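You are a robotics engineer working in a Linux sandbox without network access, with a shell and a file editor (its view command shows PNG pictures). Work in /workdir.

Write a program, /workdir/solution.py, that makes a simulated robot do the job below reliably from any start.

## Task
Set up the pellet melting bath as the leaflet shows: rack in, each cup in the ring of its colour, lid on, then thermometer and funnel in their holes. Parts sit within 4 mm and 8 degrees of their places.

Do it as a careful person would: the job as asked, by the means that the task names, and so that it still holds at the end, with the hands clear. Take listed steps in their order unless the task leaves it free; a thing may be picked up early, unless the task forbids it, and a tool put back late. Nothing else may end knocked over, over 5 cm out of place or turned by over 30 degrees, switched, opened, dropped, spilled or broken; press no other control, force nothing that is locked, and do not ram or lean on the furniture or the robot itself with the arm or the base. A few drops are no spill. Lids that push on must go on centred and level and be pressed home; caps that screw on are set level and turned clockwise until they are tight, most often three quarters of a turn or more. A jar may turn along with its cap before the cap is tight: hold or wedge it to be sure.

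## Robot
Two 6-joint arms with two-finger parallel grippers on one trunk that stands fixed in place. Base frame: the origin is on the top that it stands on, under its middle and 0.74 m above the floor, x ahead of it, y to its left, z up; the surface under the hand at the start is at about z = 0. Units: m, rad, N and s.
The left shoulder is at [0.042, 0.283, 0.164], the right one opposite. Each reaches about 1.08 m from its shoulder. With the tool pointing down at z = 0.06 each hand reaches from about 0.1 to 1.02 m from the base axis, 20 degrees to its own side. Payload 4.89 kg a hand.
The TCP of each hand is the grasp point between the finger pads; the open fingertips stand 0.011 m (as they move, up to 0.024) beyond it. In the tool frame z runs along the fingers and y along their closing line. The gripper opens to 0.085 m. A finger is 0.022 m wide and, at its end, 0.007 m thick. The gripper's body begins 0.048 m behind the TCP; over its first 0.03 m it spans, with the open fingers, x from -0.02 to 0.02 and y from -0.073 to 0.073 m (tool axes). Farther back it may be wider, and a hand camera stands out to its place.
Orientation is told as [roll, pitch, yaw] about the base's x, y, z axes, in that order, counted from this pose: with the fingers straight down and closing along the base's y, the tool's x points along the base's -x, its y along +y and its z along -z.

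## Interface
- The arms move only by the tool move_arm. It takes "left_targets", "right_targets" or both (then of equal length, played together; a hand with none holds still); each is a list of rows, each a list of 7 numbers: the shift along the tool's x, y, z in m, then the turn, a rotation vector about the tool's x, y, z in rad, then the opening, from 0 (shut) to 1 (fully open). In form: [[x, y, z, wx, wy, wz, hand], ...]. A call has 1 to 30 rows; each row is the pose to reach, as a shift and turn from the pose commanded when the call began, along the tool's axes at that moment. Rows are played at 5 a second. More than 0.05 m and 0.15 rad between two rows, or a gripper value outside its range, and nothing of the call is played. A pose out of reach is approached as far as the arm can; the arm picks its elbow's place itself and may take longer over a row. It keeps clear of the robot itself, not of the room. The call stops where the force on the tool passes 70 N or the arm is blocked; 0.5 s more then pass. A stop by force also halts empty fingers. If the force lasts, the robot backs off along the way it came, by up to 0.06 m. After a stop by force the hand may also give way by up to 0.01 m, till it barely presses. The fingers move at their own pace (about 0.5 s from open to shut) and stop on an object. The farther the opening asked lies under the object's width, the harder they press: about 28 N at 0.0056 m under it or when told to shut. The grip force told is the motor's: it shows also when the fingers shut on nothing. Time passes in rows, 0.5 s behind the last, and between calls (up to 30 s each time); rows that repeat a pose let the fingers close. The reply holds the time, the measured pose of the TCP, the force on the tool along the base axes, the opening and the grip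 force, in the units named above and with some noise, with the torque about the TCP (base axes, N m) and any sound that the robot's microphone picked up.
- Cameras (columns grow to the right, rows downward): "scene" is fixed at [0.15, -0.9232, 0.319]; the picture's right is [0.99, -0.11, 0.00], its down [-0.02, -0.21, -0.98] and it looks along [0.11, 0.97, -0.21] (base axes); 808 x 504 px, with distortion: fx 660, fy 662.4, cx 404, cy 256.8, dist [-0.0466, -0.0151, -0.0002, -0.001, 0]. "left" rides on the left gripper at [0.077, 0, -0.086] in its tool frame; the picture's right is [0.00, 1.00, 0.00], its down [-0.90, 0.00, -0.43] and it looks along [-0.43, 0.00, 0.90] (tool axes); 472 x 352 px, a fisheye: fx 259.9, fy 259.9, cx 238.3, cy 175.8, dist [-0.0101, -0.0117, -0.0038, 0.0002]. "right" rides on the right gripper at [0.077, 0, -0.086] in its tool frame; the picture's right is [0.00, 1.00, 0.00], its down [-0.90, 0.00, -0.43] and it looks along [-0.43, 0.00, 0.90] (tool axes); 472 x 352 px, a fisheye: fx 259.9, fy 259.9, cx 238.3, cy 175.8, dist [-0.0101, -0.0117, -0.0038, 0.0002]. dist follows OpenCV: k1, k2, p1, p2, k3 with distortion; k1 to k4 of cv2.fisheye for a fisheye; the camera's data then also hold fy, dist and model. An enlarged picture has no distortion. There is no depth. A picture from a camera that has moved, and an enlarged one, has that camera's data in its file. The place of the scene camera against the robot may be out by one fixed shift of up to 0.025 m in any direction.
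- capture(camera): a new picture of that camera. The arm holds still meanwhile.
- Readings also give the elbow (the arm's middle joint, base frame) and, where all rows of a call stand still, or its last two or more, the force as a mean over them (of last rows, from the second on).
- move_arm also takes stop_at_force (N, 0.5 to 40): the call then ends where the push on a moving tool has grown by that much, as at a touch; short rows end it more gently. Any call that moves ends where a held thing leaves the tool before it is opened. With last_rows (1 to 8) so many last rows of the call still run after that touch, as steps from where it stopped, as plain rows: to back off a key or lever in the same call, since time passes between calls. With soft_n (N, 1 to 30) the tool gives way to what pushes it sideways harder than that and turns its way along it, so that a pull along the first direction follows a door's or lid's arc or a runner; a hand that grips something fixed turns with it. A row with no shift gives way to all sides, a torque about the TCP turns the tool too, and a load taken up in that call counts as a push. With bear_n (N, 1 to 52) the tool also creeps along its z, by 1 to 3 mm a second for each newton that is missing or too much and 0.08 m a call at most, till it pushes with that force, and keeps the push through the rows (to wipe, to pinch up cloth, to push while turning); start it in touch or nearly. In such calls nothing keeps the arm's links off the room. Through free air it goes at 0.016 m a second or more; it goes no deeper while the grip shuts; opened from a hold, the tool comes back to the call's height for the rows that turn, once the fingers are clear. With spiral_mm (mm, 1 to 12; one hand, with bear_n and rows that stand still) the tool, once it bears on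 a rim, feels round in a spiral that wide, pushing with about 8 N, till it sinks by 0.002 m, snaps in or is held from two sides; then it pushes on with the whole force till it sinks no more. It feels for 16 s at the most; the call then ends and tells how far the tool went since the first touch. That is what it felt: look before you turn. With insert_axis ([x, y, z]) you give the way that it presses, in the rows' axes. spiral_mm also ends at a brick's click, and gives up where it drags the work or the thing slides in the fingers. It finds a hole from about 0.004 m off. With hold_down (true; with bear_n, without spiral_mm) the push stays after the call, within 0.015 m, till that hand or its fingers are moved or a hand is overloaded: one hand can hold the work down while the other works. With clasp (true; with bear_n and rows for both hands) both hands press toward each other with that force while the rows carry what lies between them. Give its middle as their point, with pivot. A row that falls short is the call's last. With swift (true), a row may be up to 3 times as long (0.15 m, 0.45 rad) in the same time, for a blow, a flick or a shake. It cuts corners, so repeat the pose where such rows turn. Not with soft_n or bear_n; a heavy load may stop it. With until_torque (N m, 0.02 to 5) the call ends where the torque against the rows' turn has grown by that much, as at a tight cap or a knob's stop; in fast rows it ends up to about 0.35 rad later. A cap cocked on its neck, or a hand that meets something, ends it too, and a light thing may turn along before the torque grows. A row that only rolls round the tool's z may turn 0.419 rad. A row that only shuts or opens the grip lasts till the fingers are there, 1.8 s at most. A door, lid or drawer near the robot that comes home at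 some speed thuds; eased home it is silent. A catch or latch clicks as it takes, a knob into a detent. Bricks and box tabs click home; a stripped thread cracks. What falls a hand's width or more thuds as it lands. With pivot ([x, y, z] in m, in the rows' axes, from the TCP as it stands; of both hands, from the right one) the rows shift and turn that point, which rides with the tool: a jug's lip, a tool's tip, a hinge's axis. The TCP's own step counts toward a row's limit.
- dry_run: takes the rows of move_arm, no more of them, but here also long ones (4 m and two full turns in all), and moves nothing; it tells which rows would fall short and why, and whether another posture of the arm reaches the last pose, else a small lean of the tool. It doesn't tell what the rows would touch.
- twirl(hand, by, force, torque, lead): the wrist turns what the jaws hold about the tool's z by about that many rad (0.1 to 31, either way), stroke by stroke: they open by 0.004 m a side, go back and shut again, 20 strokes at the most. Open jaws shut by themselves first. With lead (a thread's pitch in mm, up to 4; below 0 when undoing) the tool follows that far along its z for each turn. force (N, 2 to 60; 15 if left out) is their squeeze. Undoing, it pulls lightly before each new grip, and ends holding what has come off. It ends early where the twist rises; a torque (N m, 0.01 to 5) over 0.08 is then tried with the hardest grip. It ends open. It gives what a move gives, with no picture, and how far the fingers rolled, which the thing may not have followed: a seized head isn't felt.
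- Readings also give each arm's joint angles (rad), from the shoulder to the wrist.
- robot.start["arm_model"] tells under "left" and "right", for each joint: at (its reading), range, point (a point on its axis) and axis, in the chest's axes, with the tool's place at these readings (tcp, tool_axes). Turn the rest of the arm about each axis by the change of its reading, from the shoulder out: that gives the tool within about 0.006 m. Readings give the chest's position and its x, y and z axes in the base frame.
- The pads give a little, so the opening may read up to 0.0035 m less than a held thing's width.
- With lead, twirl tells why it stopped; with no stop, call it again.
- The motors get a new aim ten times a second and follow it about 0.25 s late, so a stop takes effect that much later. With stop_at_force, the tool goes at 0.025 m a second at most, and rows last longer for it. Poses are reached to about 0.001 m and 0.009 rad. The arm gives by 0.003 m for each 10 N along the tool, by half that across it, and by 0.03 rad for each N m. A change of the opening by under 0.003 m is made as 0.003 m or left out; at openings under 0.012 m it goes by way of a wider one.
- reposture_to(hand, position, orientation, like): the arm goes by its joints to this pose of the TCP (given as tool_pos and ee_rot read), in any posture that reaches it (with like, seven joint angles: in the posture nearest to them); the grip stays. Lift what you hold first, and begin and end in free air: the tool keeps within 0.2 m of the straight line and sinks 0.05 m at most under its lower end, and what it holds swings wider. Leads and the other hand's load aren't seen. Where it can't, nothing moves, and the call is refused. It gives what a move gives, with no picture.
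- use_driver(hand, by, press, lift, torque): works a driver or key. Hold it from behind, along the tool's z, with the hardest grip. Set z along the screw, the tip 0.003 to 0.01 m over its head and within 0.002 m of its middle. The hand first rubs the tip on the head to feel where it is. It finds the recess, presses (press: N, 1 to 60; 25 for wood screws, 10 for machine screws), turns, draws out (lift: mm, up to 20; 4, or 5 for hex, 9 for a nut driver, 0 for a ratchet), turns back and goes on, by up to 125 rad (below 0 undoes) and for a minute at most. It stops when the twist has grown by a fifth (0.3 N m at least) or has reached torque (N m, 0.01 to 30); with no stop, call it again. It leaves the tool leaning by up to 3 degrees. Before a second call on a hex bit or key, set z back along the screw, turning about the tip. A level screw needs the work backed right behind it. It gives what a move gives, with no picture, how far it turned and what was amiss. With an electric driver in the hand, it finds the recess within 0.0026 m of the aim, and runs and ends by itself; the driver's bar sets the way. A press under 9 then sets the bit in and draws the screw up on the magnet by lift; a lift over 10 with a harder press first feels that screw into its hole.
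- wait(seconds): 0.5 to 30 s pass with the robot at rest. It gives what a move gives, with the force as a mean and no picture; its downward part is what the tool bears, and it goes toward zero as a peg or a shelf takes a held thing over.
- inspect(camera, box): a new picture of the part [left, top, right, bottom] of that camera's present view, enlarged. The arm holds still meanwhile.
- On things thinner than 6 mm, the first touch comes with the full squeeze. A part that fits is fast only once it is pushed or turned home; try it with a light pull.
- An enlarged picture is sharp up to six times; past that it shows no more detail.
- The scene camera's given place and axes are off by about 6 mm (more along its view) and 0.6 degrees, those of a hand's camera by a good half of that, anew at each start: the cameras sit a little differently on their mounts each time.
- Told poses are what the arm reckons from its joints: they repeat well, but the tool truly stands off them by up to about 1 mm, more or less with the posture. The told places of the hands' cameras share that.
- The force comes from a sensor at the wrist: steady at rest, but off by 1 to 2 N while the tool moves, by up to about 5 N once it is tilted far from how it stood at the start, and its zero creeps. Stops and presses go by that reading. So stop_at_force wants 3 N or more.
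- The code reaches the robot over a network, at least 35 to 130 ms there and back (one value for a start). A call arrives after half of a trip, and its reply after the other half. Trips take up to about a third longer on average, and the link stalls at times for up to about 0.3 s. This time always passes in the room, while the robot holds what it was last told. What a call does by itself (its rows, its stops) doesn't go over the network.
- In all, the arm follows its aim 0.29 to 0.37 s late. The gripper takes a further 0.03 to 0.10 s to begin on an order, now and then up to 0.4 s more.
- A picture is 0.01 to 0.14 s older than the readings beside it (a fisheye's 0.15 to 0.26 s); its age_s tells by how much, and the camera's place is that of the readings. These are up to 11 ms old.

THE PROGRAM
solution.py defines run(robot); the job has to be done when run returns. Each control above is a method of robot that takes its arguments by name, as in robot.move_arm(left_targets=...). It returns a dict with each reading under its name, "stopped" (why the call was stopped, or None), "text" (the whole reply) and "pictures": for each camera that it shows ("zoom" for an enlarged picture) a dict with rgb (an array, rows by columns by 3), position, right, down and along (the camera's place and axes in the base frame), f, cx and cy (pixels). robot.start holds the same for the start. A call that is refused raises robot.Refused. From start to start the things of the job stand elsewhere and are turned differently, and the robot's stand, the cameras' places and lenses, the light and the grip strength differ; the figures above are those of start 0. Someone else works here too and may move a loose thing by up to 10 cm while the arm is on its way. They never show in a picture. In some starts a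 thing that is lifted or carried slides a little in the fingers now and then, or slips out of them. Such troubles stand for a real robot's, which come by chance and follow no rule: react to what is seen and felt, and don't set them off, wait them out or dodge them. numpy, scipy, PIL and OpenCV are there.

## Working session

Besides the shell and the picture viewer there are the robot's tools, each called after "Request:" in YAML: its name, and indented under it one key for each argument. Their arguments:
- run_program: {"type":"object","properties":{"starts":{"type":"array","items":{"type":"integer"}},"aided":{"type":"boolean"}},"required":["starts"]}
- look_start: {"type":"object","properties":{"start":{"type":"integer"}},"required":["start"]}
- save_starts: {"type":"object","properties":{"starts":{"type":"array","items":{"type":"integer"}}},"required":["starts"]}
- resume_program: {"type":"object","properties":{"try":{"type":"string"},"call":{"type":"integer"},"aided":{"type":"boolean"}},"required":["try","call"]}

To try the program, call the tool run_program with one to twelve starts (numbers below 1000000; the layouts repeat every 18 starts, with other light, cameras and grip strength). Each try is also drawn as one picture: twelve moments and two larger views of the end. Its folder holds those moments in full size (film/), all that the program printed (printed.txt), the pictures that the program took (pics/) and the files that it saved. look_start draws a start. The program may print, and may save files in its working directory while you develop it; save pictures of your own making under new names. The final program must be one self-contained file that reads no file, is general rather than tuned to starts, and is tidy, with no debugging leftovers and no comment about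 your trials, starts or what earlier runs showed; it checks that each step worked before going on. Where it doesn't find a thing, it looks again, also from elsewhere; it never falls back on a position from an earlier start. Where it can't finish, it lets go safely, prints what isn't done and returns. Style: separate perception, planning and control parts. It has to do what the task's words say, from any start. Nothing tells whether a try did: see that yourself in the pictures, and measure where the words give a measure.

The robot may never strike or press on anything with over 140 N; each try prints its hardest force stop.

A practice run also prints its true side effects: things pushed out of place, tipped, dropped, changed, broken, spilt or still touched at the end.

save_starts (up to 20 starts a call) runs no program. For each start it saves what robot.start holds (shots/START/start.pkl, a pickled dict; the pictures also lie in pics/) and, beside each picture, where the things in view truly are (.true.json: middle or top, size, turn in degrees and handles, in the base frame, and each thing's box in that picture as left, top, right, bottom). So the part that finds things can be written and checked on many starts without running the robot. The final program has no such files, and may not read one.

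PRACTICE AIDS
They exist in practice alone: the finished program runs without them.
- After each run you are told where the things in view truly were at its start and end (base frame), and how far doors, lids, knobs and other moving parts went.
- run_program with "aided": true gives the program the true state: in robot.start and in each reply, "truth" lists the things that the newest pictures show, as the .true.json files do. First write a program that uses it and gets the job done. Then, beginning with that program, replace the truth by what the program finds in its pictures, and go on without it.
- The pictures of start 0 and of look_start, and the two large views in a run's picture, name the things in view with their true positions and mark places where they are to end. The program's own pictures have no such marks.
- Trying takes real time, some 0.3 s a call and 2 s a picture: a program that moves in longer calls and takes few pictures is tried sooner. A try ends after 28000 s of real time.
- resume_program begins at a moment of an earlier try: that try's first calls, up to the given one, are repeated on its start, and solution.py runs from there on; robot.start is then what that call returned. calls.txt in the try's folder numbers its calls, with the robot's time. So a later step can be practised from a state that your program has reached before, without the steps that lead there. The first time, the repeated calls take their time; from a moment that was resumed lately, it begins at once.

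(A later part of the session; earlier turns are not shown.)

```bash
cd /workdir && cat src/40_control.py && ls runs/025_start129/ && cat build.py
```

```text
# ======================================================================================
# Control
# ======================================================================================

class Rig:
    """The two arms, their grippers and their cameras."""

    def __init__(self, robot):
        self.robot, self.readings = robot, robot.start
        self.arms = {hand: ArmModel(robot.start["arm_model"][hand], robot.start["chest position"]) for hand in HANDS}
        self.cameras = {hand: Camera(robot.start["pictures"][hand]) for hand in HANDS}
        self.openings = {hand: FULL_OPENING for hand in HANDS}

    def tool(self, hand):
        return pose_of(self.readings[f"{hand}_tool_pos"], tool_axes(*self.readings[f"{hand}_ee_rot"]))

    def joints(self, hand):
        return np.delete(self.readings[f"{hand}_joint angles"], 2)

    def width(self, hand):
        return self.readings[f"{hand}_gripper_width"]

    def is_at(self, hand, pose, shift, angle):
        gap = pose_gap(self.tool(hand), pose, np.zeros(3))
        return np.linalg.norm(gap[:3]) < shift and np.linalg.norm(gap[3:]) < angle

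    def targets(self, hand, poses):
        """The rows of a call through some poses. Their turns run on past half a turn."""
        back, opening = inverse(self.tool(hand)), min(self.openings[hand] / FULL_OPENING, 1.0)
        rows, vector = [], np.zeros(3)
        for pose in poses:
            short = turn_vector((back @ pose)[:3, :3])
            vector = min(short, short - 2 * np.pi * unit(short), key=lambda option: np.linalg.norm(option - vector))
            rows.append([*(back @ pose)[:3, 3].tolist(), *vector.tolist(), opening])
        return {f"{hand}_targets": rows}

    def play(self, hand, poses, **options):
        """One call through the given poses; returns why it stopped early, if it did."""
        try:
            self.readings = self.robot.move_arm(**self.targets(hand, poses), **options)
        except self.robot.Refused as refusal:
            raise Setback(f"a move was refused: {refusal}") from None
        return self.readings["stopped"]

    def out_of_reach(self, hand, poses):
        """The numbers of those poses of a path that the robot says it would fall short of."""
        try:
            told = re.search(r"fall short: rows? ([\d, ]+)", self.robot.dry_run(**self.targets(hand, poses))["text"])
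        except self.robot.Refused:
            return set()
        return {int(number) - 1 for number in re.findall(r"\d+", told.group(1))} if told else set()

    def follow(self, hand, path, step=0.035):
        """Go along a path, easing in and out, by at most step metres a row."""
        poses = [self.tool(hand), *path]
        gaps = [pose_gap(a, b, np.zeros(3)) for a, b in zip(poses, poses[1:])]
        efforts = np.cumsum([0] + [max(np.linalg.norm(gap[:3]) / step, np.linalg.norm(gap[3:]) / 0.11, 1e-6)
                                   for gap in gaps])
        ends = np.linspace(0, efforts[-1], int(efforts[-1] / 22) + 2)
        for first, last in zip(ends, ends[1:]):
            rows = np.arange(1, int(last - first) + 5)
            speeds = np.minimum(np.minimum(rows, rows[::-1]), 3.5)
            places = np.interp(first + (last - first) * np.cumsum(speeds) / speeds.sum(), efforts, range(len(poses)))
            cells = np.minimum(places.astype(int), len(path) - 1)
            leg = [blend(poses[i], poses[i + 1], place - i) for i, place in zip(cells, places)]
            stopped = self.play(hand, leg + leg[-1:] * 2)
            if stopped or not self.is_at(hand, leg[-1], 6 * MM, 3 * DEG):
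                raise Setback(f"the {hand} arm didn't get through: {stopped or 'it fell short'}")

    def feel(self, hand, target, force, step):
        """Go straight toward a pose until the hand meets something; returns why it stopped, if it did."""
        poses = straight(self.tool(hand), target, step)
        for leg in np.array_split(poses, len(poses) // 30 + 1):
            stopped = self.play(hand, leg, stop_at_force=force)
            if stopped:
                return stopped
        return None if self.is_at(hand, target, 4 * MM, 3 * DEG) else "it fell short"

    def press(self, hand, force, rows, **options):
        """Bear straight down with a force for some rows."""
        tool = self.tool(hand)
        return self.play(hand, [tool] * rows, bear_n=force, insert_axis=(-UP @ tool[:3, :3]).tolist(), **options)

    def set_opening(self, hand, opening):
        self.openings[hand] = float(np.clip(opening, 0, FULL_OPENING))
        self.play(hand, [self.tool(hand)] * 2)

    def grip(self, hand, width):
        self.set_opening(hand, width - 8 * MM)

    def holds(self, hand, width):
        """Is something of about this width between the pads?"""
        return max(width - 6 * MM, 1.2 * MM) < self.width(hand) < width + 3 * MM

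    def view(self, hand, picture):
        arms = [solid for side in HANDS for solid in self.arms[side].solids(self.joints(side), side != hand)]
        return View(picture, self.cameras[hand], self.width(hand), Obstacles(arms))

    def wide(self, hand):
        return self.view(hand, self.robot.capture(camera=hand)["pictures"][hand])

    def close(self, hand, points):
        """An enlarged view of some points; a wide one if they fill most of it."""
        box = self.cameras[hand].box_around(self.tool(hand), points)
        return self.view(hand, self.robot.inspect(camera=hand, box=box)["pictures"]["zoom"]) if box else self.wide(hand)
calls.txt
film
film.png
log.txt
moves.txt
pics
printed.txt
solution.py
state103.p
state132.p
state158.p
state184.p
state2.p
state209.p
state236.p
state263.p
state283.p
state286.p
state312.p
state52.p
state77.p
views.p
"""build.py [final] [resume RUN CALL] [-x extra.py] [-s STEPS]"""
import sys,glob,pickle
a=sys.argv[1:]
s=''.join(open(f).read() for f in sorted(glob.glob('/workdir/src/*.py')))
if 'final' not in a:
    r=None
    if 'resume' in a:
        i=a.index('resume'); r=(int(a[i+2]),open(f'/workdir/runs/{a[i+1]}/state{a[i+2]}.p','rb').read(),pickle.load(open('/workdir/shots/0/start.pkl','rb'))['arm_model'])
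    s+=f'\nRESUME={r!r}\n'+open('/workdir/dev/debug.py').read()
    if '-x' in a: s+=open(a[a.index('-x')+1]).read()
    if '-s' in a: s+=f'\nMOST_STEPS={a[a.index("-s")+1]}\n'
open('/workdir/solution.py','w').write(s); compile(s,'solution.py','exec'); print(len(s.splitlines()),'lines')
```

```bash
cd /workdir && cat src/30_plan.py && cat dev/debug.py
```

```text
# ======================================================================================
# Planning
# ======================================================================================

class Setback(Exception):
    """A step didn't go as planned."""


TRAVEL_HEIGHT = 0.095
ALONG_AXIS = tool_axes(0, 0, 0)

# A tool pose that has failed, which counts against others within a distance (a degree counts as 1.7 mm).
Failure = namedtuple("Failure", "tool weight distance")
# hold is the tool's pose in the part's frame; lean > 0 puts the part's foot on the camera's side.
Grasp = namedtuple("Grasp", "hold width lean cost")
# A tool pose at a part, with the poses straight behind and straight above it.
Reach = namedtuple("Reach", "tool behind above opening joints cost")
# The move of a part by one hand, into its place (final) or to a pose on the way there.
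Transfer = namedtuple("Transfer", "name hand grasp pick place target final cost")


@cache
def grasps_of(name):
    """All grasps of a part in which only the pads touch it, the best first."""
    leans = np.arange(-135, 181, 15) if MODELS[name].round else np.arange(-45, 46, 15)
    options = [(grip, ALONG_AXIS @ turn((0, -lean, 0)), lean) for grip, lean in product(GRIPS[name], leans * DEG)]
    options += [(grip, turn((roll * DEG, 0, 0)), -90 * DEG) for grip in END_GRIPS.get(name, ()) for roll in (90, -90)]
    grasps = []
    for (grip, axes, lean), aside in product(options, (0, -6, 6)):
        width, depth = grip.width * MM, fingertip_depth(grip.width * MM) - grip.past * MM
        hold = pose_of(grip.height * MM * UP + axes @ (aside * MM, 0, -depth), axes)
        # Only a grasp from the side may be set off across the pads.
        if ((aside == 0 or abs(np.cos(lean)) < 0.3)
                and MODELS[name].body.clearances(apply(hold, hand_skin(width + 3 * MM))).min() > 0):
            grasps.append(Grasp(hold, width, lean, grip.cost + abs(lean) / 2 + abs(aside) / 12))
    return sorted(grasps, key=lambda grasp: grasp.cost)


def spins(pose, step=15):
    """A pose turned about its own z, by steps that begin with its y level."""
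    z = pose[:3, 2]
    y = unit(np.cross(UP, z)) if tilt_of(pose) > 12 * DEG else pose[:3, 1]
    first = pose_of(pose[:3, 3], np.stack([np.cross(y, z), y, z], 1))
    return [first @ level_pose((0, 0, 0), angle * DEG) for angle in range(0, 360, step)]


def suits_seating(name, grasp):
    """Does a grasp hold the part firmly, with its foot in the camera's view?"""
    return grasp.width == GRIPS[name][0].width * MM and -16 * DEG < grasp.lean < (62 if name in STORES else 46) * DEG


def straight(a, b, step=0.02):
    """The poses on the way from a to b."""
    vector = turn_vector(a[:3, :3].T @ b[:3, :3])
    count = int(max(np.linalg.norm((b - a)[:3, 3]) / step, np.linalg.norm(vector) / 0.1)) + 1
    return [blend(a, b, k / count) for k in range(1, count + 1)]


def thinned(path, count):
    """At most count poses of a path, evenly spread, ending with its last."""
    return [path[i] for i in np.unique(np.linspace(len(path) - 1, 0, count, endpoint=False).astype(int))]


def aimed_at(target, yaw, pitch, distance):
    """The tool pose from which the camera sees a target above the fingers."""
    axes = tool_axes(0, pitch, yaw)
    sight = axes @ (-np.sin(17 * DEG), 0, np.cos(17 * DEG))
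    return pose_of(target - distance * sight - axes @ CAMERA_IN_TOOL[:3, 3], axes)


class Room:
    """The room that one arm has while the other one stands still."""

    def __init__(self, arm, solids, other_arm, failures, margin):
        self.arm, self.failures, self.margin = arm, failures, margin
        self.obstacles, self.robot = Obstacles(solids + other_arm), Obstacles(TRUNK + other_arm)

    def at(self, tool, skin, joints=None):
        """The least clearance of the hand's points and the arm, less their margins; -1 if out of reach."""
        joints = self.arm.solve(tool) if joints is None else joints
        if joints is None:
            return -1.0
        points, links = apply(tool, skin), self.arm.links(joints)
        hand = self.obstacles.clearances(points) - 0.05 * np.maximum(0.02 - skin[:, 2], 0)
        cores = np.array([link[0] + share * (link[1] - link[0]) for link in links for share in np.arange(9) / 8])
        radii = np.repeat([link[2] for link in links], 9)
        arm = self.obstacles.clearances(cores, 0.15) - radii - 12 * MM
        # The robot keeps well clear of itself, and counts its gripper as fully open in that.
        body = Obstacles(self.arm.stand() + [capsule(*link) for link in links[:4]])
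        outer = np.vstack([points[::7], apply(tool, hand_skin(FULL_OPENING)[::7])])
        own = min(body.clearances(outer, 0.1).min(), self.robot.clearances(outer, 0.1).min(),
                  (body.distances(cores[36:], slice(5)) - radii[36:]).min() - 6 * MM)
        housing = Obstacles([self.arm.housing(joints)]).clearances(points).min() - 3 * MM
        return min(hand.min(), arm.min(), housing, (own - 12 * MM) / 2)

    def along(self, poses, skin, needed=-1.0):
        """The least room on a way; the count ends where there is less than needed."""
        least, before = 1.0, None
        for pose in poses:
            joints = self.arm.solve(pose)
            if joints is None or before is not None and np.abs(joints - before).max() > 0.8:
                return -1.0
            least, before = min(least, self.at(pose, skin, joints)), joints
            if least < needed:
                break
        return least

    def way_out(self, tool, width, lift, load, picking):
        """Where a load is carried above a pose, the room on the way and its cost; a pick may also draw it back."""
        for back in (0, 0.07, 0.13) if picking else (0,):
            above = shifted(tool, lift * UP - back * unit(tool[:3, 2] * (1, 1, 0)))
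            poses = [blend(tool, above, share) for share in (0, 0.2, 0.6, 1)]
            room = self.along(poses, hand_skin(width), self.margin)
            if room > self.margin and all(self.at(pose, load) > self.margin for pose in poses[1 if back else -1:]):
                return above, room, 3 * back
        return None

    def dislike(self, tool):
        """How much the failed poses count against a tool pose."""
        gaps = [pose_gap(tool, failure.tool, np.zeros(3)) * np.repeat((1, 0.1), 3) for failure in self.failures]
        return sum(failure.weight * max(0.0, 1 - np.linalg.norm(gap) / failure.distance)
                   for failure, gap in zip(self.failures, gaps))

    def reach(self, tool, width, lift, gaps, load, picking):
        """How the hand comes to a tool pose and leaves it, with the widest gap at the pads that fits; or None."""
        joints = self.arm.solve(tool) if tool[2, 2] < -0.3 and abs(tool[2, 1]) < 0.6 else None
        if joints is None or self.at(tool, hand_skin(width), joints) < self.margin or self.dislike(tool) > 5:
            return None
        way_out = self.way_out(tool, width, lift, load, picking)
        if way_out is None:
            return None
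        above, shut, cost = way_out
        cost += (angle_between(-tool[:3, 2], UP) / 1.5 + self.arm.strain(joints) + self.dislike(tool)
                 + 3 * max(0.0, self.arm.side * tool[1, 3] - 0.1))
        back = np.clip((TRAVEL_HEIGHT + 0.02 - tool[2, 3]) / -tool[2, 2], 0.07, 0.13)
        behind, options = shifted(tool, -back * tool[:3, 2]), []
        way_in = [blend(tool, behind, share) for share in (0, 0.2, 0.5, 1)]
        for gap in gaps:
            opening = width + 2 * gap
            room = self.along(way_in, hand_skin(opening), self.margin)
            if room > self.margin:
                narrowness = 150 * max(0.0, 8 * MM - min(room, shut)) + 60 * (gaps[0] - gap)
                options.append(Reach(tool, behind, above, opening, joints, cost + narrowness))
                if room > 8 * MM:
                    break
        return min(options, key=lambda option: option.cost, default=None)

    def withdrawal(self, tool, skin):
        """The pose back along the fingers that is clearest of the things, and high enough for unknown ones."""
        return max((shifted(tool, -back * tool[:3, 2]) for back in np.arange(0, 0.13, 0.02)), key=lambda pose: (
            min(self.at(pose, skin), 0.02) + 0.1 * min(apply(pose, skin)[:, 2].min() - TRAVEL_HEIGHT, 0)))

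    def across(self, start, end):
        """The tool poses from start to end by the joints."""
        q_a, q_b = self.arm.solve(start), self.arm.solve(end)
        if q_a is None or q_b is None:
            return None
        return [self.arm.tool(q) for q in np.linspace(q_a, q_b, int(np.abs(q_b - q_a).max() / 0.06) + 2)[1:]]

    def routes(self, start, end, skin):
        """Paths from start to end, the best first: away from the robot if need be, up, across and down."""
        if self.at(end, skin) < 0:
            return
        needed = min(15 * MM, self.at(start, skin) - 2 * MM, self.at(end, skin) - 2 * MM)
        narrow = []
        for ahead, rise in product((0, 0.08, 0.16), (0, 0.03, 0.06, 0.1, 0.15, 0.2, 0.26, 0.33)):
            height = min(start[2, 3], end[2, 3]) + rise
            a, d = (shifted(pose, (np.clip(0.4 - pose[0, 3], 0, ahead), 0, 0)) for pose in (start, end))
            b, c = (shifted(pose, max(0.0, height - pose[2, 3]) * UP) for pose in (a, d))
            across = self.across(b, c)
            if across:
                path = straight(start, a) + straight(a, b) + across + straight(c, d) + straight(d, end)
                room = self.along(path, skin, min(needed, 3 * MM))
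                if room > max(needed, 0):
                    yield path
                elif room > min(needed, 3 * MM):
                    narrow.append((room, path))
        yield from (path for _, path in sorted(narrow, key=lambda option: -option[0]))


class Planner:
    """Chooses hands, grasps, viewpoints and paths for the scene as it is believed to be."""

    def __init__(self, arms, scene):
        self.arms, self.scene, self.failures = arms, scene, {hand: [] for hand in arms}
        self.parks = {}
        self.choose_parks()

    def choose_parks(self, name=None):
        """An idle hand waits out at its side; or high up and turned inward, if the part to move is near its foot."""
        for hand, arm in self.arms.items():
            near = name and np.linalg.norm((apply(self.scene.poses[name], MODELS[name].mark) - arm.base)[:2]) < 0.26
            x, y, z = (0.27, 0.2, 0.59) if near else (0.41, 0.38, 0.42)
            self.parks[hand] = pose_of((x, -arm.side * y, z), ALONG_AXIS)

    def room(self, hand, *without, other_joints=None, margin=2 * MM):
        """The room of a hand; the other arm is parked unless its joints are given."""
        other = self.arms[other_hand(hand)]
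        joints = other.solve(self.parks[other_hand(hand)]) if other_joints is None else other_joints
        solids = self.scene.solids(*without) + self.scene.clutter
        return Room(self.arms[hand], solids, other.solids(joints), self.failures[hand], margin)

    def nearest_hands(self, point):
        return sorted(HANDS, key=lambda hand: np.linalg.norm(self.arms[hand].base - point))

    def lift(self, name, pose):
        """How far a part is raised from a pose to travel."""
        lowest = apply(pose, MODELS[name].skin)[:, 2].min()
        return max(TRAVEL_HEIGHT + (0.012 if name in STORES else 0) - lowest, 0.055)

    def reaches(self, room, name, pose, hold, width, picking):
        """The ways to a part at a pose, for each turn of the hold about the part's axis (None where there is none)."""
        gaps = (11 * MM, 6 * MM, 3.5 * MM) if picking else (6 * MM,)
        turns = spins(pose) if MODELS[name].round else [pose @ spin for spin in spins(np.eye(4))]
        load = apply(inverse(hold), MODELS[name].skin)
        return [room.reach(spun @ hold, width, self.lift(name, pose), gaps, load, picking) for spun in turns]

    def transfer(self, name, target, final, picks):
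        """The best way to bring a part to a target in one grasp, or None; picks caches the ways to take it."""
        rooms = {hand: self.room(hand, name) for hand in HANDS}
        best = None
        for grasp, hand in product(grasps_of(name), HANDS):
            if final and not suits_seating(name, grasp) or best and best.cost < 2 * grasp.cost + 0.4:
                continue
            key = hand, grasp.hold.tobytes()
            if key not in picks:
                picks[key] = self.reaches(rooms[hand], name, self.scene.poses[name], grasp.hold, grasp.width, True)
            if not any(picks[key]):
                continue
            places = self.reaches(rooms[hand], name, target, grasp.hold, grasp.width, False)
            for pick, place in (product if MODELS[name].round else zip)(picks[key], places):
                if pick and place:
                    cost = grasp.cost + pick.cost + place.cost + np.linalg.norm(pick.joints - place.joints) / 10
                    if final and not MODELS[name].round:
                        # The camera sees past a long part only from over its long side.
                        cost += 3 * abs(place.tool[:3, 0] @ target[:3, 0])
                    if best is None or cost < best.cost:
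                        best = Transfer(name, hand, grasp, pick, place, target, final, cost)
        return best

    def ease(self, name, pose):
        """What it costs at least to take a part at a pose in a grasp that can seat it; None if there is no way."""
        grasp = next(grasp for grasp in grasps_of(name)
                     if suits_seating(name, grasp) and (is_level(pose) or grasp.lean > 40 * DEG))
        reaches = [reach for hand in HANDS
                   for reach in self.reaches(self.room(hand, name), name, pose, grasp.hold, grasp.width, True) if reach]
        return min((reach.cost + grasp.cost for reach in reaches), default=None)

    def stages(self, name):
        """Poses at free places from which a part can be brought on, standing ones first, as (ease, pose)."""
        standing = [] if name in STORES else [self.scene.poses["bath"][:3, :3]]
        lying = [turn(LYING[name] * heading(angle * DEG)) for angle in range(0, 360, 45) if name in LYING]
        places = self.scene.free_places(name)
        for attitudes, group in ((standing, places), (lying, places[:2]), (lying, places[2:])):
            poses = [self.scene.resting_pose(name, place, axes) for place in group for axes in attitudes]
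            stages = [(self.ease(name, pose), pose) for pose in poses]
            yield sorted((stage for stage in stages if stage[0] is not None), key=lambda stage: stage[0])[:6]

    def next_transfer(self, name, goal):
        """Straight into the part's place if that is safe; else to a free place, to take it anew there; or None."""
        self.choose_parks(name)
        picks = {}
        direct = None if goal is None else self.transfer(name, goal, True, picks)
        if direct and direct.cost < 3.2:
            return direct
        options = [direct._replace(cost=1.5 * direct.cost)] if direct else []
        for stages in self.stages(name):
            staged = [(ease, self.transfer(name, target, False, picks)) for ease, target in stages]
            options += [option._replace(cost=option.cost + 2 * ease) for ease, option in staged if option]
            if any(not option.final and option.cost < 7 for option in options):
                break
        return min(options, key=lambda option: option.cost, default=None)

    def twist(self, name, angle):
        """The way to turn an upright part about its axis, in a grasp from above."""
        pose, grasp = self.scene.poses[name], grasps_of(name)[0]
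        axis = levelled(MODELS[name], pose, pose[2, 3])[:3, 3]
        for hand in self.nearest_hands(axis):
            room, load = self.room(hand, name), apply(inverse(grasp.hold), MODELS[name].skin)
            pick, place = (room.reach(level_pose(axis, share * angle) @ grasp.hold, grasp.width, self.lift(name, pose),
                                      (9 * MM,), load, False) for share in (-0.5, 0.5))
            if pick and place:
                return Transfer(name, hand, grasp, pick, place, pose, True, 0)
        raise Setback(f"there is no room to turn the {name}")

    def ways(self, transfer, start):
        """The hand's paths to the part and from there on to its place; None for one that there is no room for."""
        name, pick, place = transfer.name, transfer.pick, transfer.place
        load = apply(inverse(pick.tool) @ self.scene.poses[name], MODELS[name].skin)
        there = self.room(transfer.hand).routes(start, pick.behind, hand_skin(pick.opening))
        onward = self.room(transfer.hand, name).routes(pick.above, place.above,
                                                       np.vstack([hand_skin(transfer.grasp.width), load]))
        return next(there, None), next(onward, None)

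    def picking(self, transfer, hold):
        """The planned way to take a part, adapted to where it is now known to be; None if it no longer fits."""
        name, width, pose = transfer.name, transfer.grasp.width, self.scene.poses[transfer.name]
        room, gap = self.room(transfer.hand, name, margin=0.3 * MM), (transfer.pick.opening - width) / 2
        load = apply(inverse(hold), MODELS[name].skin)
        return room.reach(pose @ hold, width, self.lift(name, pose), [gap], load, True)

    def placing(self, transfer, target, held):
        """The way to the target for the part as it is really held, nearest to the planned one."""
        name, room = transfer.name, self.room(transfer.hand, transfer.name, margin=0.3 * MM)
        turns = spins(target, 5) if MODELS[name].round else [target]
        tools = [spun @ inverse(held) for spun in turns]
        for tool in sorted(tools, key=lambda option: np.abs(option - transfer.place.tool).sum()):
            reach = room.reach(tool, transfer.grasp.width, self.lift(name, target), (5 * MM,),
                               apply(held, MODELS[name].skin), False)
            if reach:
                return reach
        raise Setback(f"the {name} can't be put down as it is held")

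    def lookout(self, transfer, held):
        """The pose from which the camera sees both a held part and its seat; a long part is held a little aside."""
        model = MODELS[transfer.name]
        above = self.placing(transfer, self.scene.goal(transfer.name), held).above
        aside = shifted(above, 0.02 * UP - 0.045 * above[:3, 0])
        skin = np.vstack([hand_skin(transfer.grasp.width), apply(held, model.skin)])
        return above if model.round or self.room(transfer.hand, transfer.name).at(aside, skin) < 5 * MM else aside

    def clear_view(self, hand, target, yaw, pitch, distance):
        """A pose that aims the camera at a target, drawn back as far as is needed to keep clear."""
        room = self.room(hand)
        for more, lean in product((0, 0.04, 0.08, 0.12, 0.2), (1, 0)):
            tool = aimed_at(target, yaw, lean * pitch, distance + more)
            if room.at(tool, hand_skin(FULL_OPENING)) > 0.025:
                return tool
        return aimed_at(target, 0, 15 * DEG, 0.42)

    def viewpoints(self, name):
        """A hand, and poses from which its camera sees a part well from different sides."""
        model, pose = MODELS[name], self.scene.poses[name]
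        centre, others = apply(pose, model.skin.mean(0)), self.scene.obstacles(name)
        for hand in self.nearest_hands(centre):
            room, options = self.room(hand), []
            for yaw, pitch, distance in product(range(-135, 181, 45), (-15, 10, 35), (0.27, 0.34)):
                tool = aimed_at(centre, yaw * DEG, pitch * DEG, distance)
                if room.at(tool, hand_skin(FULL_OPENING)) > 0.025:
                    eye = apply(tool, CAMERA_IN_TOOL[:3, 3])
                    sight = unit(eye - centre)
                    merit = (0.3 * abs(sight @ pose[:3, 2]) - 2 * others.hide(apply(pose, model.skin), eye).mean()
                             - 2 * distance - room.arm.strain(room.arm.solve(tool)))
                    options.append((merit, sight, tool))
            pairs = [(a[0] + b[0] + 1.5 * min(angle_between(a[1], b[1]), 50 * DEG), a[2], b[2])
                     for a, b in combinations(options, 2)]
            if pairs:
                return hand, max(pairs, key=lambda pair: pair[0])[1:]
        raise Setback(f"there is no room to look at the {name}")


# ---------------------------------------------------------------- development hooks
import pickle as _pickle, time as _time, traceback as _tb
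np.set_printoptions(precision=1, suppress=True, linewidth=200)
_TRUE={'rack':'cup rack','lid':'bath lid','thermometer':'dial thermometer','funnel':'filling funnel','bath':'melting bath','leaflet':'bath leaflet',**{n:n.replace(' cup',' pellet cup') for n in CUPS}}
_MID={'rack':34,'lid':32.5,'thermometer':48.5,'funnel':47,'bath':24,'leaflet':132.5,**{n:30 for n in CUPS}}
class _D: calls=0; truth={}; views=[]; job=None; t0=0; log=[]
def _err(name,pose):
    t=_D.truth.get(_TRUE.get(name))
    if t is None or pose is None: return ''
    d=(apply(pose,(0,0,_MID[name]*MM))-t['centre'])/MM
    s=f"err={d.round(1)} tilt {tilt_of(pose)/DEG:.1f}/{t['tilt']}"
    if not MODELS[name].round: s+=f" dyaw {wrap(yaw_of(pose)-t['yaw']*DEG)/DEG:.1f}"
    return s
_LOG=open('log.txt','w')
def _say(*a): _print(f'[{_D.calls}|{_time.process_time()-_D.t0:.0f}|{_time.time()-_D.w0:.0f}]',*a,file=_LOG,flush=True)
_print=print
_SEEN=set()
def print(*a):
    _say(*a)
    if a not in _SEEN: _print(str(a[0])[:110])
    _SEEN.add(a)
class _Robot:
    def __init__(s,r): s.r=r; s.start=r.start; s.Refused=r.Refused; s.note(r.start)
    def note(s,rep):
        t=rep.get('truth') or []
        if isinstance(t,dict): t=t.get('things',[])
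        for x in t:
            o=_D.truth.get(x['name']); held=_D.job and _D.job.transfer and _TRUE[_D.job.transfer.name]==x['name']
            if o and x['name'] in _TRUE.values() and not held and np.linalg.norm(np.subtract(o['centre'],x['centre']))>0.003: _say('   TRUTH MOVED',x['name'],o['centre'],o['tilt'],'->',x['centre'],x['tilt'])
            _D.truth[x['name']]=x
    def __getattr__(s,k):
        def f(**kw):
            rep=getattr(s.r,k)(**kw); _D.calls+=1; s.note(rep)
            if k=='dry_run' and 'fall short' in rep['text']: _say('   dry text',rep['text'][:260])
            if k=='move_arm':
                h='left' if 'left_targets' in kw else 'right'; o={a:b for a,b in kw.items() if 'targets' not in a and a!='insert_axis'}
                _D.log.append(f"{_D.calls} {h} rows={len(kw[h+'_targets'])} g={kw[h+'_targets'][-1][6]*85:.1f} {o} -> {rep[h+'_tool_pos']} {rep[h+'_ee_rot']} w={rep[h+'_gripper_width']} gf={rep[h+'_grasp_force']} F={rep[h+'_contact_force']} {rep.get('stopped')} {rep.get('sound','')}")
                if rep.get('stopped') and ('stop_at_force' not in kw or 'force' not in str(rep['stopped']) and 'touch' not in str(rep['stopped'])): _say('   stopped:',rep['stopped'])
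                extra=[x for x in rep if not x.startswith(('left','right','chest')) and x not in('stopped','text','time_s','pictures','truth','head pan, tilt') and not x.startswith('stopped')]
                if extra: _say('   extra',{x:rep[x] for x in extra})
            return rep
        return f
def _wrap(cls,name,after=None,before=None):
    old=getattr(cls,name)
    def new(self,*a,**k):
        if before: before(self,*a,**k)
        r=old(self,*a,**k)
        if after: after(self,r,*a,**k)
        return r
    setattr(cls,name,new)
def _view(s,r,picture,camera,opening,arms):
    j=_D.job; hand=[h for h in HANDS if j.rig.cameras[h] is camera][0]; s.call=_D.calls
    f=_tb.extract_stack(limit=8); why=[x.name for x in f if x.name not in('new','_view','view','wide','close','look_at','<genexpr>','step','do')][-2:]
    _D.views.append(dict(call=_D.calls,hand=hand,pic={k:v for k,v in picture.items() if k!='rgb'},opening=opening,arms=list(zip(arms.poses,arms.halves,arms.corners,arms.walls)),why=why,tool=j.rig.tool(hand),truth=dict(_D.truth),poses=dict(j.scene.poses),seated=set(j.scene.seated),held=j.held,name=j.transfer and j.transfer.name))
_wrap(View,'__init__',_view)
def _track(s,r,name,views): _say(' track',name,r,'%.2f'%(agreement(MODELS[name],s.poses[name],views,s.obstacles(name)) or 0),_err(name,s.poses[name]))
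_wrap(Scene,'track',_track)
def _held(s,r,name,tool,held,view,sw):
    if r is None: return _say(' held',name,'NOT FOUND')
    g=pose_gap(held,r,MODELS[name].mark); _say(' held',name,'%.2f'%agreement(MODELS[name],tool@r,[view],s.obstacles(name)),'change',g[:3]/MM,g[3:]/DEG,_err(name,tool@r))
_wrap(Scene,'track_held',_held)
_wrap(Scene,'is_gone',lambda s,r,name,views:r and _say(' gone',name,_err(name,s.poses[name])))
_wrap(Search,'part',lambda s,r,name,*a:_say(' search',name,[round(float(x.score),2) for x in r[:4]],_err(name,r[0].pose) if r else ''))
_wrap(Job,'study',lambda s,r,name:_say(' study',name,r,_err(name,s.scene.poses[name])))
_wrap(Job,'find_part',lambda s,r,name,search:_say(' found',name,name in s.scene.poses and s.scene.poses[name][:3,3]/MM,_err(name,s.scene.poses.get(name))))
_wrap(Job,'calibrate_cameras',lambda s,r,views:_say(' calibrated',[s.rig.cameras[h].mount[:3,3]/MM for h in HANDS],_err('bath',s.scene.poses['bath']),'leaflet',_err('leaflet',s.scene.poses['leaflet'])))
_wrap(Job,'rehearse',lambda s,r,t:r is not None and _say(' REHEARSAL FAILED at','pick' if r is t.pick.tool else 'place',r[:3,3]/MM,r[:3,2]*10))
_wrap(Rig,'out_of_reach',lambda s,r,hand,poses:r and _say('   dry',hand,sorted(r),'of',len(poses)))
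_wrap(Planner,'next_transfer',lambda s,t,name,goal:_say('PLAN',name,'NONE') if t is None else _say('PLAN',name,t.hand,'final' if t.final else f'stage {t.target[:3,3]/MM}',f'w={t.grasp.width/MM:.0f} lean={t.grasp.lean/DEG:.0f} open={t.pick.opening/MM:.0f} cost={t.cost:.2f} ({t.pick.cost:.2f},{t.place.cost:.2f})'))
_wrap(Job,'lower',lambda s,r,*a:_say(' lower: %.1f mm left'%(r/MM),s.rig.readings[s.transfer.hand+'_contact_force'],bool(s.rig.readings['stopped'])))
_wrap(Rig,'press',lambda s,r,hand,*a,**k:_say(' press',a,k,r))
_wrap(Scene,'judge',lambda s,r,name:s.goal(name) is not None and misplacement(MODELS[name],s.poses[name],s.goal(name))[0]<0.02 and _say(' judge',name,r,np.array(misplacement(MODELS[name],s.poses[name],s.goal(name)))/(MM,DEG)))
_nd=needle_direction
def needle_direction(view,pose):
    r=_nd(view,pose); _say(' needle',r and round(wrap(r-NEEDLE)/DEG,1),'true',_D.truth.get('dial thermometer',{}).get('yaw')); return r
def _state(j):
    st=dict(clutter=[tuple(x) for x in j.scene.clutter],poses=j.scene.poses,seated=j.scene.seated,cams={h:(c.mount,c.grey,{k:v for k,v in c.lens.items() if k!='rgb'}) for h,c in j.rig.cameras.items()},openings=j.rig.openings,hand=j.hand,sure=j.sure,calibrated=j.calibrated,arms={h:a.__dict__ for h,a in j.planner.arms.items()})
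    if j.held is None: _pickle.dump(st,open(f'state{_D.calls}.p','wb'))
_wrap(Job,'step',before=_state)
_run=run
def run(robot):
    _D.t0=_time.process_time(); _D.w0=_time.time(); _say(_time.ctime()); r=_Robot(robot)
    try:
        if RESUME:
            st=_pickle.loads(RESUME[1]); _D.calls=RESUME[0]
            j=_D.job=Job.__new__(Job); r.start=dict(r.start,arm_model=RESUME[2],pictures={h:dict(st['cams'][h][2],rgb=np.zeros((352,472,3))) for h in HANDS},**{'chest position':[0,0,.1641]}); Job.__init__(j,r)
            j.scene.poses.update(st['poses']); j.scene.clutter=[Solid(*x) for x in st.get('clutter',[])]; j.scene.seated|=st['seated']; j.rig.openings=st['openings']; j.hand=st['hand']; j.sure=st['sure']; j.calibrated=st['calibrated']
            for h in HANDS: j.rig.cameras[h].mount,j.rig.cameras[h].grey=st['cams'][h][:2]; j.planner.arms[h].__dict__.update(st['arms'][h])
        else: j=_D.job=Job(r)
        j.do()
    except SystemExit: pass
    finally:
        _say('END',_D.job.rig.readings['time_s'])
        _pickle.dump(dict(views=_D.views,cams={h:(c.mount,c.grey) for h,c in _D.job.rig.cameras.items()}),open('views.p','wb')); open('moves.txt','w').write('\n'.join(_D.log))
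```

```bash
cd /workdir && cat src/24_scene.py src/13_seats.py && tail -40 runs/025_start129/log.txt
```

```text
STANDING = doubt((10, 10, 0.3), (0.05, 0.05, 6))
RESTING = doubt(4, 2.5)


def is_level(pose):
    return tilt_of(pose) < 0.5 * DEG


def levelled(model, pose, height):
    """The pose upright with its foot at a height, and its mark above the same place."""
    return level_pose((*apply(pose, model.mark)[:2], height), yaw_of(pose))


def misplacement(model, pose, goal):
    """How far a thing's middle is from its place, and by what angle it is off."""
    gap = pose_gap(pose, goal, model.skin.mean(0))
    angle = angle_between(pose[:3, 2], goal[:3, 2]) if model.round else np.linalg.norm(gap[3:])
    return np.linalg.norm(gap[:3]), angle


def disturbed(name, pose):
    """Poses near a part's own: pushed a little to a side, or with one side caught on a rim."""
    skin = MODELS[name].skin
    poses = [shifted(pose, 9 * MM * heading(angle * DEG)) for angle in range(0, 360, 60)]
    if name not in CUPS and is_level(pose):
        sides = [apply(pose, 2 * skin.mean(0) - heading(angle * DEG) * skin.max(0)) for angle in range(0, 360, 90)]
        poses += [turned(pose, 5 * DEG * unit(np.cross(UP, side - pose[:3, 3])), side) for side in sides]
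    return poses


class Scene:
    """Where the things are believed to be, and which parts sit in their places."""

    def __init__(self):
        self.poses, self.seated, self.clutter = {}, set(), []

    def waiting(self):
        """The parts that aren't in their places, in the order of the job."""
        return [name for name in PARTS if name not in self.seated]

    def solids(self, *without):
        solids = [TABLE, *TRUNK]
        if "board" in self.poses:
            solids += placed([WALL, NEXT_BOARD, *NEXT_KIT], self.poses["board"])
        for name, pose in self.poses.items():
            if name not in without:
                solids += placed(MODELS[name].solids, pose)
        return solids

    def obstacles(self, *without):
        return Obstacles(self.solids(*without))

    def taken(self, name, with_next_board):
        """The space in which a part need not be looked for."""
        others = placed(NEXT_KIT + [NEXT_BOARD] * with_next_board, self.poses["board"])
        return Obstacles(self.solids(name) + [solid._replace(half=solid.half + 0.2 * UP) for solid in others])

    def note_clutter(self, paints):
        """Note what stands on the near end of the next board, other than parts that have rolled there."""
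        points = paints.occupied(0.035)
        board, kit = (Obstacles(placed(solids, self.poses["board"])) for solids in ([NEXT_BOARD], NEXT_KIT))
        points = points[(board.clearances(points * (1, 1, 0.1)) < 0) & (kit.clearances(points) > 0)]
        for name in self.poses.keys() & PARTS:
            skin = apply(self.poses[name], MODELS[name].skin)
            points = points[np.linalg.norm((points[:, None] - skin)[..., :2], axis=2).min(1) > 15 * MM]
        self.clutter = [rod(10, 0, 55, x, y) for x, y, _ in points / MM]

    def goal(self, name):
        """A part's pose in its place; None as long as what carries it isn't in place itself."""
        support, seat = SEATS[name]
        return self.poses[support] @ seat if support == "bath" or support in self.seated else None

    def relocate(self, name, pose):
        """Note a thing's new pose; the parts that sit in it have gone along."""
        for part in self.seated:
            if SEATS[part][0] == name:
                self.relocate(part, pose @ inverse(self.poses[name]) @ self.poses[part])
        self.poses[name] = pose

    def forget(self, name):
        self.poses.pop(name, None)
        self.unseat(name)

    def unseat(self, name):
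        self.seated.discard(name)
        for other, (support, _) in SEATS.items():
            if support == name:
                self.unseat(other)

    def judge(self, name):
        """Note whether a part sits in its place, with a margin on what the job allows."""
        goal = self.goal(name)
        shift, angle = (1, 1) if goal is None else misplacement(MODELS[name], self.poses[name], goal)
        if shift < 3.2 * MM and angle < 5 * DEG:
            self.seated.add(name)
        else:
            self.unseat(name)
        return name in self.seated

    def refit(self, name, pose, views):
        """Fit a thing anew near a pose; one that stands level stays so. The score is None if it is out of view."""
        model, others = MODELS[name], self.obstacles(name)
        pose = fit_pose(model, pose, views, STANDING if is_level(pose) else RESTING, 5 * MM, others)
        return Sighting(agreement(model, pose, views, others), pose)

    def track(self, name, views):
        """Refine a thing's pose from close views; False if they don't show it there."""
        best = self.refit(name, self.poses[name], views)
        if name in PARTS and 0 < (best.score or 0) < CLEAR:
            others = [self.refit(name, start, views) for start in disturbed(name, self.poses[name])]
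            best = max([best] + [entry for entry in others if (entry.score or 0) > max(best.score + 0.1, SURE)],
                       key=lambda entry: entry.score)
        if (best.score or 0) > LIKELY:
            self.poses[name] = best.pose
        return (best.score or 0) > LIKELY

    def track_held(self, name, tool, held, view, swing_):
        """A held part's pose in the tool frame, or None. It may have slid, and swung by some degrees."""
        model, others, axes, before = MODELS[name], self.obstacles(name), tool[:3, :3], tool @ held

        def best_from(starts, spread):
            prior = doubt((4, 1, 4), (0.5, spread, spread / 2), axes)
            poses = [fit_pose(model, start, [view], prior, 3 * MM, others) for start in starts]
            costs = [np.dot((4, 0.3), misplacement(model, pose, before)) for pose in poses]
            return max((Sighting((agreement(model, pose, [view], others) or 0) - cost, pose)
                        for pose, cost in zip(poses, costs)), key=lambda sighting: sighting.score)

        best = best_from([turned(shifted(before, -slide * UP), angle * DEG * axes[:, 1], tool[:3, 3])
                          for slide in np.array([-6, 0, 5, 10]) * MM
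                          for angle in np.arange(-(swing_ // 2), swing_ // 2 + 1) * 2.5], swing_)
        if best.score < SURE:
            attitudes = [axes @ turn((0, a * DEG, b * DEG)) @ held[:3, :3] for a in range(-42, 43, 6)
                         for b in ((0,) if model.round else range(-16, 17, 4))]
            shifts = grid_of(span(9, 3), [0], span(15, 3)).reshape(-1, 3) @ axes.T
            rough = rough_poses(model, [view], apply(before, model.mark), attitudes, shifts, 2 * MM)
            other = best_from([pose for _, pose in rough], 5)
            best = other if other.score > best.score + 0.1 else best
        return inverse(tool) @ best.pose if best.score > 0.3 else None

    def is_gone(self, name, views):
        """Do wide views show the place of a thing, but not the thing?"""
        model, pose, others = MODELS[name], self.poses[name], self.obstacles(name)
        views = [view for view in nearest_views(views, apply(pose, model.mark))
                 if visible_share(model, pose, view, others) > 0.6]
        if not views or agreement(model, pose, views, others) > 0.45:
            return False
        score, fitted = self.refit(name, pose, views)
        shift, mark = pose_gap(pose, fitted, model.mark)[:3], apply(pose, model.mark)
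        across = max(np.linalg.norm(np.cross(shift, unit(view.eye - mark))) for view in views)
        return (score or 0) < 0.28 or across > 5 * MM

    def stands(self, name):
        """The holes and seats in which a part may stand."""
        store = [self.poses["board"] @ STORES[name]] if name in STORES else []
        goal = self.goal(name)
        return store if goal is None else [goal] + store

    def in_a_seat(self, name, views):
        """The sighting of a part in its place or in the holder, if it is there."""
        model = MODELS[name]
        for seat in self.stands(name):
            sighting = self.refit(name, seat, nearest_views(views, apply(seat, model.mark)) or views)
            if (sighting.score or 0) > 0.45 and misplacement(model, sighting.pose, seat)[0] < 4 * MM:
                return sighting
        return None

    def settle(self, name, sighting, views):
        """A nearly upright part is taken to stand level on what is under it, if the pictures allow that."""
        model, pose = MODELS[name], sighting.pose
        if tilt_of(pose) < (10 if model.round else 2) * DEG:
            heights = [self.ground(apply(pose, model.mark))] + [
                seat[2, 3] for seat in self.stands(name)
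                if np.linalg.norm((seat - pose)[:2, 3]) < (0.1 if name in CUPS else 0.01)]
            level = [self.refit(name, levelled(model, pose, height), views)
                     for height in heights if abs(height - pose[2, 3]) < 12 * MM]
            best = max(level, key=lambda entry: entry.score or 0, default=None)
            if best and (best.score or 0) > sighting.score - (0.1 if name in CUPS else 0.04):
                return best
        return sighting

    def blockers(self, name):
        """The loose parts that lie above a part or in the way to its place."""
        model, goal = MODELS[name], self.goal(name)
        swept = Obstacles([solid for pose in (self.poses[name], goal) if pose is not None
                           for height in np.arange(6, 90, 4) * MM
                           for solid in placed(model.solids, shifted(pose, height * UP))])
        return [other for other in PARTS if other != name and other in self.poses and other not in self.seated
                and swept.clearances(apply(self.poses[other], MODELS[other].skin)).min() < -1 * MM]

    def neighbour(self, name):
        """The nearest loose part, if there is one within a hand's width."""
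        body = Obstacles(placed(MODELS[name].solids, self.poses[name]))
        gaps = {other: body.clearances(apply(self.poses[other], MODELS[other].skin), 0.1).min()
                for other in PARTS if other != name and other in self.poses and other not in self.seated}
        return min((other for other in gaps if gaps[other] < 0.07), key=gaps.get, default=None)

    def ground(self, place):
        """The height of the boards or the table at a place."""
        boards = Obstacles(placed([BOARD.solids[0], NEXT_BOARD], self.poses["board"]))
        return BOARD_TOP if boards.clearances((*place[:2], BOARD_TOP / 2))[0] < 0 else 0.0

    def resting_pose(self, name, place, axes):
        """A part's pose with its middle above a place, resting on the ground."""
        skin = MODELS[name].skin @ axes.T
        return pose_of((*(place - skin.mean(0)[:2]), self.ground(place) - skin[:, 2].min()), axes)

    def free_places(self, name, count=5):
        """Level places with room around them to put a part down, those near it first."""
        places = grid_of(np.arange(0.2, 0.5, 0.02), np.arange(-0.46, 0.62, 0.02)).reshape(-1, 2)
        size = np.linalg.norm(np.ptp(MODELS[name].skin, axis=0)) / 2
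        slab = BOARD.solids[0]._replace(half=np.r_[BOARD.solids[0].half[:2], 1])
        edge = Obstacles(placed([slab], self.poses["board"])).distances(np.c_[places, 0 * places[:, 0]])[0]
        upright = [solid._replace(half=solid.half + (0, 0, 0.1)) for solid in self.solids("board", name)[1:]
                   + placed(BOARD.solids[1:], self.poses["board"])]
        room = Obstacles(upright).clearances(np.c_[places, 0 * places[:, 0] + 0.04], 1) - size
        costs = np.linalg.norm(places - self.poses[name][:2, 3], axis=1) + 6 * np.maximum(0.06 - room, 0)
        chosen = []
        for i in np.argsort(costs):
            if (len(chosen) < count and room[i] > 0.01 and abs(edge[i]) > size + 0.005
                    and all(np.linalg.norm(places[i] - place) > 0.07 for place in chosen)):
                chosen.append(places[i])
        return chosen

# Where each part belongs: what carries it, and its pose there.
BATH_FLOOR = 7 * MM
LID_FOOT = 41.5 * MM
SEATS = {"rack": ("bath", pose_of(BATH_FLOOR * UP)),
         **{name: ("rack", pose_of(RINGS[colour])) for name, colour in CUPS.items()},
         "lid": ("bath", pose_of(LID_FOOT * UP)),
         "thermometer": ("lid", pose_of(HOLES["thermometer"] - 66 * MM * UP)),
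         "funnel": ("lid", pose_of(HOLES["funnel"] - 58 * MM * UP))}
# The direction of the thermometer's needle in the lid's frame, as the leaflet shows it.
NEEDLE = 168 * DEG
# How far above its seat a part is when it begins to enter it.
ENTRIES = {"rack": 41 * MM, "lid": 9 * MM, "thermometer": 66 * MM, "funnel": 58 * MM,
           **{name: 31 * MM for name in CUPS}}
# The holes of the holder on the board.
STORES = {"thermometer": pose_of(at(-300, -108, 4)), "funnel": pose_of(at(-205, -108, 12))}
# The tilt at which a round part lies on its side.
LYING = {"thermometer": 79.3 * DEG, "funnel": 76.2 * DEG, **{name: 90 * DEG for name in CUPS}}

# A place to grip a part, in millimetres: how high on its axis, how wide it is there, how far the
# fingertips may reach past it; and how much worse it is than the best one.
Grip = namedtuple("Grip", "height width past cost")
GRIPS = {"rack": [Grip(55, 14, 13, 0)], "lid": [Grip(56, 22, 8, 0)],
         "thermometer": [Grip(91.5, 38, 9, 0), Grip(91.5, 38, 5, 0.3), Grip(73, 16, 7, 0.4), Grip(73, 16, 3.5, 0.7),
                         Grip(52, 5, 5, 0.8), Grip(52, 5, 2.5, 1.1), Grip(38, 5, 2.5, 1.2), Grip(24, 5, 2.5, 1.4)],
         "funnel": [Grip(87, 50, 11, 0), Grip(42, 12, 7, 0.6), Grip(42, 12, 3.5, 0.9), Grip(22, 12, 3.5, 1.2)],
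         **{name: [Grip(48, 38, 10, 0), Grip(30, 38, 9, 0.5), Grip(57, 38, 4, 1), Grip(10, 38, 4, 1.1)]
            for name in CUPS}}
# Grips with the pads on faces that look along the axis, to get a lying part out of a corner.
END_GRIPS = {"thermometer": [Grip(91.5, 11, -10, 1.5)],
             **{name: [Grip(30, 60, 9, 1.2), Grip(30, 60, -4, 1.8)] for name in CUPS}}
[208|45|480]  judge lid True [0.9 0.2]
[209|48|488] PLAN thermometer left stage [325.6 320.    2.3] w=16 lean=90 open=38 cost=5.06 (1.13,0.28)
[216|48|499]  track thermometer True 0.76 err=[-0.4 -0.9  0.1] tilt 73.4/73
[219|49|502]  track thermometer True 0.71 err=[-0.6 -0.9  0.4] tilt 73.8/73
[224|50|516]  held thermometer 0.71 change [ 0.5 -0.  -0.6] [-0.  -0.3 -0.1] err=[ 0.1 -0.4  1.2] tilt 73.1/73
[227|50|525]  held thermometer 0.56 change [-0.6 -0.9  1. ] [-0.  0.  0.] err=[ 0.6 -2.  -0.2] tilt 79.5/79
[229|50|530]  held thermometer 0.60 change [-0.6  0.1  0.1] [-0.   0.   0.2] err=[ 1.5 -1.3  0.7] tilt 79.3/79
[231|50|536]  lower: -0.3 mm left [-0.2, 0.8, 1.4] True
[235|50|541]  track thermometer True 0.70 err=[ 0.7 -1.6  0.1] tilt 79.5/79
[236|52|548] PLAN thermometer left final w=38 lean=45 open=60 cost=1.96 (0.40,0.66)
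[241|53|557]  track thermometer True 0.64 err=[ 0.2 -1.  -0.5] tilt 79.5/79
[244|54|563]  track thermometer True 0.60 err=[ 0.4 -1.5 -0. ] tilt 79.4/79
[249|55|578]  held thermometer 0.66 change [ 0.4 -0.7  0.4] [-0.  -0.6  1. ] err=[ 0.5 -1.5 -0.3] tilt 78.4/79
[252|56|590]  held thermometer 0.81 change [ 0.7 -0.1 -0.9] [ 0.3  0.3 -0. ] err=[-2.2 -1.1  1.1] tilt 0.3/0
[253|56|592]  track lid True 0.85 err=[-1.3 -1.2 -0.6] tilt 0.2/0 dyaw 0.2
[255|56|596]  held thermometer 0.81 change [-0.3 -0.  -0.2] [ 0. -0. -0.] err=[-1.4 -1.2  0.6] tilt 0.3/0
[258|56|610]  lower: 0.8 mm left [-1.6, 0.1, 1.1] True
[262|56|616]  track thermometer True 0.77 err=[-0.3 -1.3 -0. ] tilt 0.2/0
[262|56|616]  judge thermometer True [2.4 0. ]
[268|57|625]  track thermometer True 0.95 err=[ 0.3 -0.3 -0.7] tilt 0.2/0
[268|57|626]  needle -17.0 true -18.0
[271|57|630]  track thermometer True 0.95 err=[ 0.4 -0.3 -1.1] tilt 0.2/0
[271|57|630]  judge thermometer True [3. 0.]
[274|57|633]  track thermometer True 0.92 err=[ 0.5 -0.2 -1.2] tilt 0.2/0
[282|57|657]  track thermometer True 0.95 err=[ 0.5 -0.6 -1.2] tilt 0.2/0
[282|57|657]  judge thermometer True [3.2 0. ]
[286|58|663]  track thermometer True 0.95 err=[ 0.8 -0.7 -1.2] tilt 0.2/0
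[286|58|664]  needle -92.0 true -92.0
[286|60|666] PLAN funnel right final w=50 lean=0 open=72 cost=0.27 (0.18,0.00)
[291|60|672]  track funnel True 0.74 err=[ 0.5 -0.5 -1.2] tilt 0.0/0
[294|60|676]  track funnel True 0.75 err=[ 0.8 -0.1 -1. ] tilt 0.0/0
[299|61|690]  held funnel 0.47 change [ 0.2 -0.3 -0. ] [ 0.  -0.1 -0. ] err=[ 0.5  0.  -1.1] tilt 0.7/0
[302|61|699]  held funnel 0.55 change [-0.4  0.2 -0.2] [ 0.1 -0.1 -0. ] err=[ 0.8 -0.3 -0.7] tilt 0.4/1
[303|61|700]  track lid True 0.84 err=[ 0.2 -0.8 -0.8] tilt 0.2/0 dyaw -0.0
[305|62|704]  held funnel 0.58 change [ 0.5 -0.2  0.2] [-0. -0.  0.] err=[ 0.1 -1.1 -0.4] tilt 0.3/0
[307|62|717]  lower: -1.3 mm left [0.6, 0.1, 0.8] True
[311|62|723]  track funnel True 0.78 err=[ 0.4 -0.1 -0.6] tilt 0.2/0
[311|62|723]  judge funnel True [1.1 0. ]
[314|62|727] The bath is set up.
[314|62|727] END 484.7
```

```bash
cd /workdir && cat dev/score.py && cat dev/brief.sh && cat runs/025_start129/printed.txt | tail -30 && python dev/score.py 025
```

```text
"""score.py RUNPREFIX: worst true offsets of the parts from their places (last truth seen)"""
exec(open('/workdir/dev/lib.py').read())
for d in sorted(glob.glob(f'/workdir/runs/{sys.argv[1]}*')):
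    D=pickle.load(open(d+'/views.p','rb')); T=D['views'][-1]['truth']; b=T['melting bath']
    bath=level_pose(np.array(b['centre'])-(0,0,.024),b['yaw']*DEG); G={'bath':bath}; out=[]
    for n in PARTS:
        G[n]=G[SEATS[n][0]]@SEATS[n][1]; t=T[TRUE[n]]
        e=np.linalg.norm(apply(G[n],(0,0,MID[n]*MM))-t['centre'])/MM; a=t['tilt'] if n in CUPS or n=='funnel' else max(t['tilt'],abs(wrap((t['yaw']-b['yaw'])*DEG)/DEG))
        out.append((e,a,n))
    print(os.path.basename(d),'OK ' if all(e<4 and a<8 for e,a,n in out) else 'BAD',' '.join(f"{e:.1f}/{a:.0f}" for e,a,n in out))
#!/bin/bash
# brief.sh RUN : unusual events of each start
for d in /workdir/runs/$1*; do echo "== $(basename $d) $(tail -1 $d/log.txt)"
grep -E "TRUTH|extra|Setback|REHEARSAL|NONE|press|gone|stage|False|NOT FOUND|Not in|lower: ([2-9]|[0-9][0-9])" $d/log.txt | grep -v "judge" | sed -E 's/^\[([0-9]+)\|[0-9|]+\] +/\1 /; s/the (left|right) arm didn.t get through: stopped in //; s/; the commanded.*//' | cut -c1-${2:-125} | head -${3:-14}; done
The bath is set up.
025_start124 OK  0.0/0 0.0/0 1.4/0 1.4/0 1.0/0 0.0/0 1.1/0 1.4/0
025_start125 OK  0.0/0 0.0/0 1.0/0 1.0/0 1.4/0 1.0/0 1.5/0 1.0/0
025_start126 OK  0.0/0 0.0/0 1.0/0 0.0/0 1.0/0 1.0/0 1.5/0 1.4/0
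025_start127 OK  0.0/0 1.0/0 1.0/0 1.0/0 1.0/0 1.0/0 2.1/0 1.0/0
025_start128 OK  1.0/0 1.0/0 2.0/0 0.0/0 1.0/0 0.0/0 1.1/0 1.0/0
025_start129 OK  0.0/0 1.0/0 1.4/0 0.0/0 1.0/0 1.0/0 3.0/2 1.7/0
025_start130 OK  1.0/0 1.0/0 1.0/0 2.0/0 1.0/0 0.0/0 1.5/0 1.4/0
025_start131 OK  0.0/0 0.0/0 0.0/0 1.0/0 0.0/0 0.0/0 1.5/0 1.4/0
025_start132 OK  1.0/0 1.0/0 1.0/0 1.4/0 1.4/0 0.0/1 2.1/1 1.7/0
025_start133 OK  0.0/0 0.0/0 0.0/0 0.0/0 1.0/0 0.0/0 1.1/0 1.4/0
025_start134 OK  0.0/0 0.0/0 0.0/0 1.0/0 1.0/0 1.0/0 1.1/0 1.4/0
025_start135 OK  0.0/0 1.0/0 0.0/0 0.0/0 1.0/0 1.0/0 2.3/0 1.4/0
```

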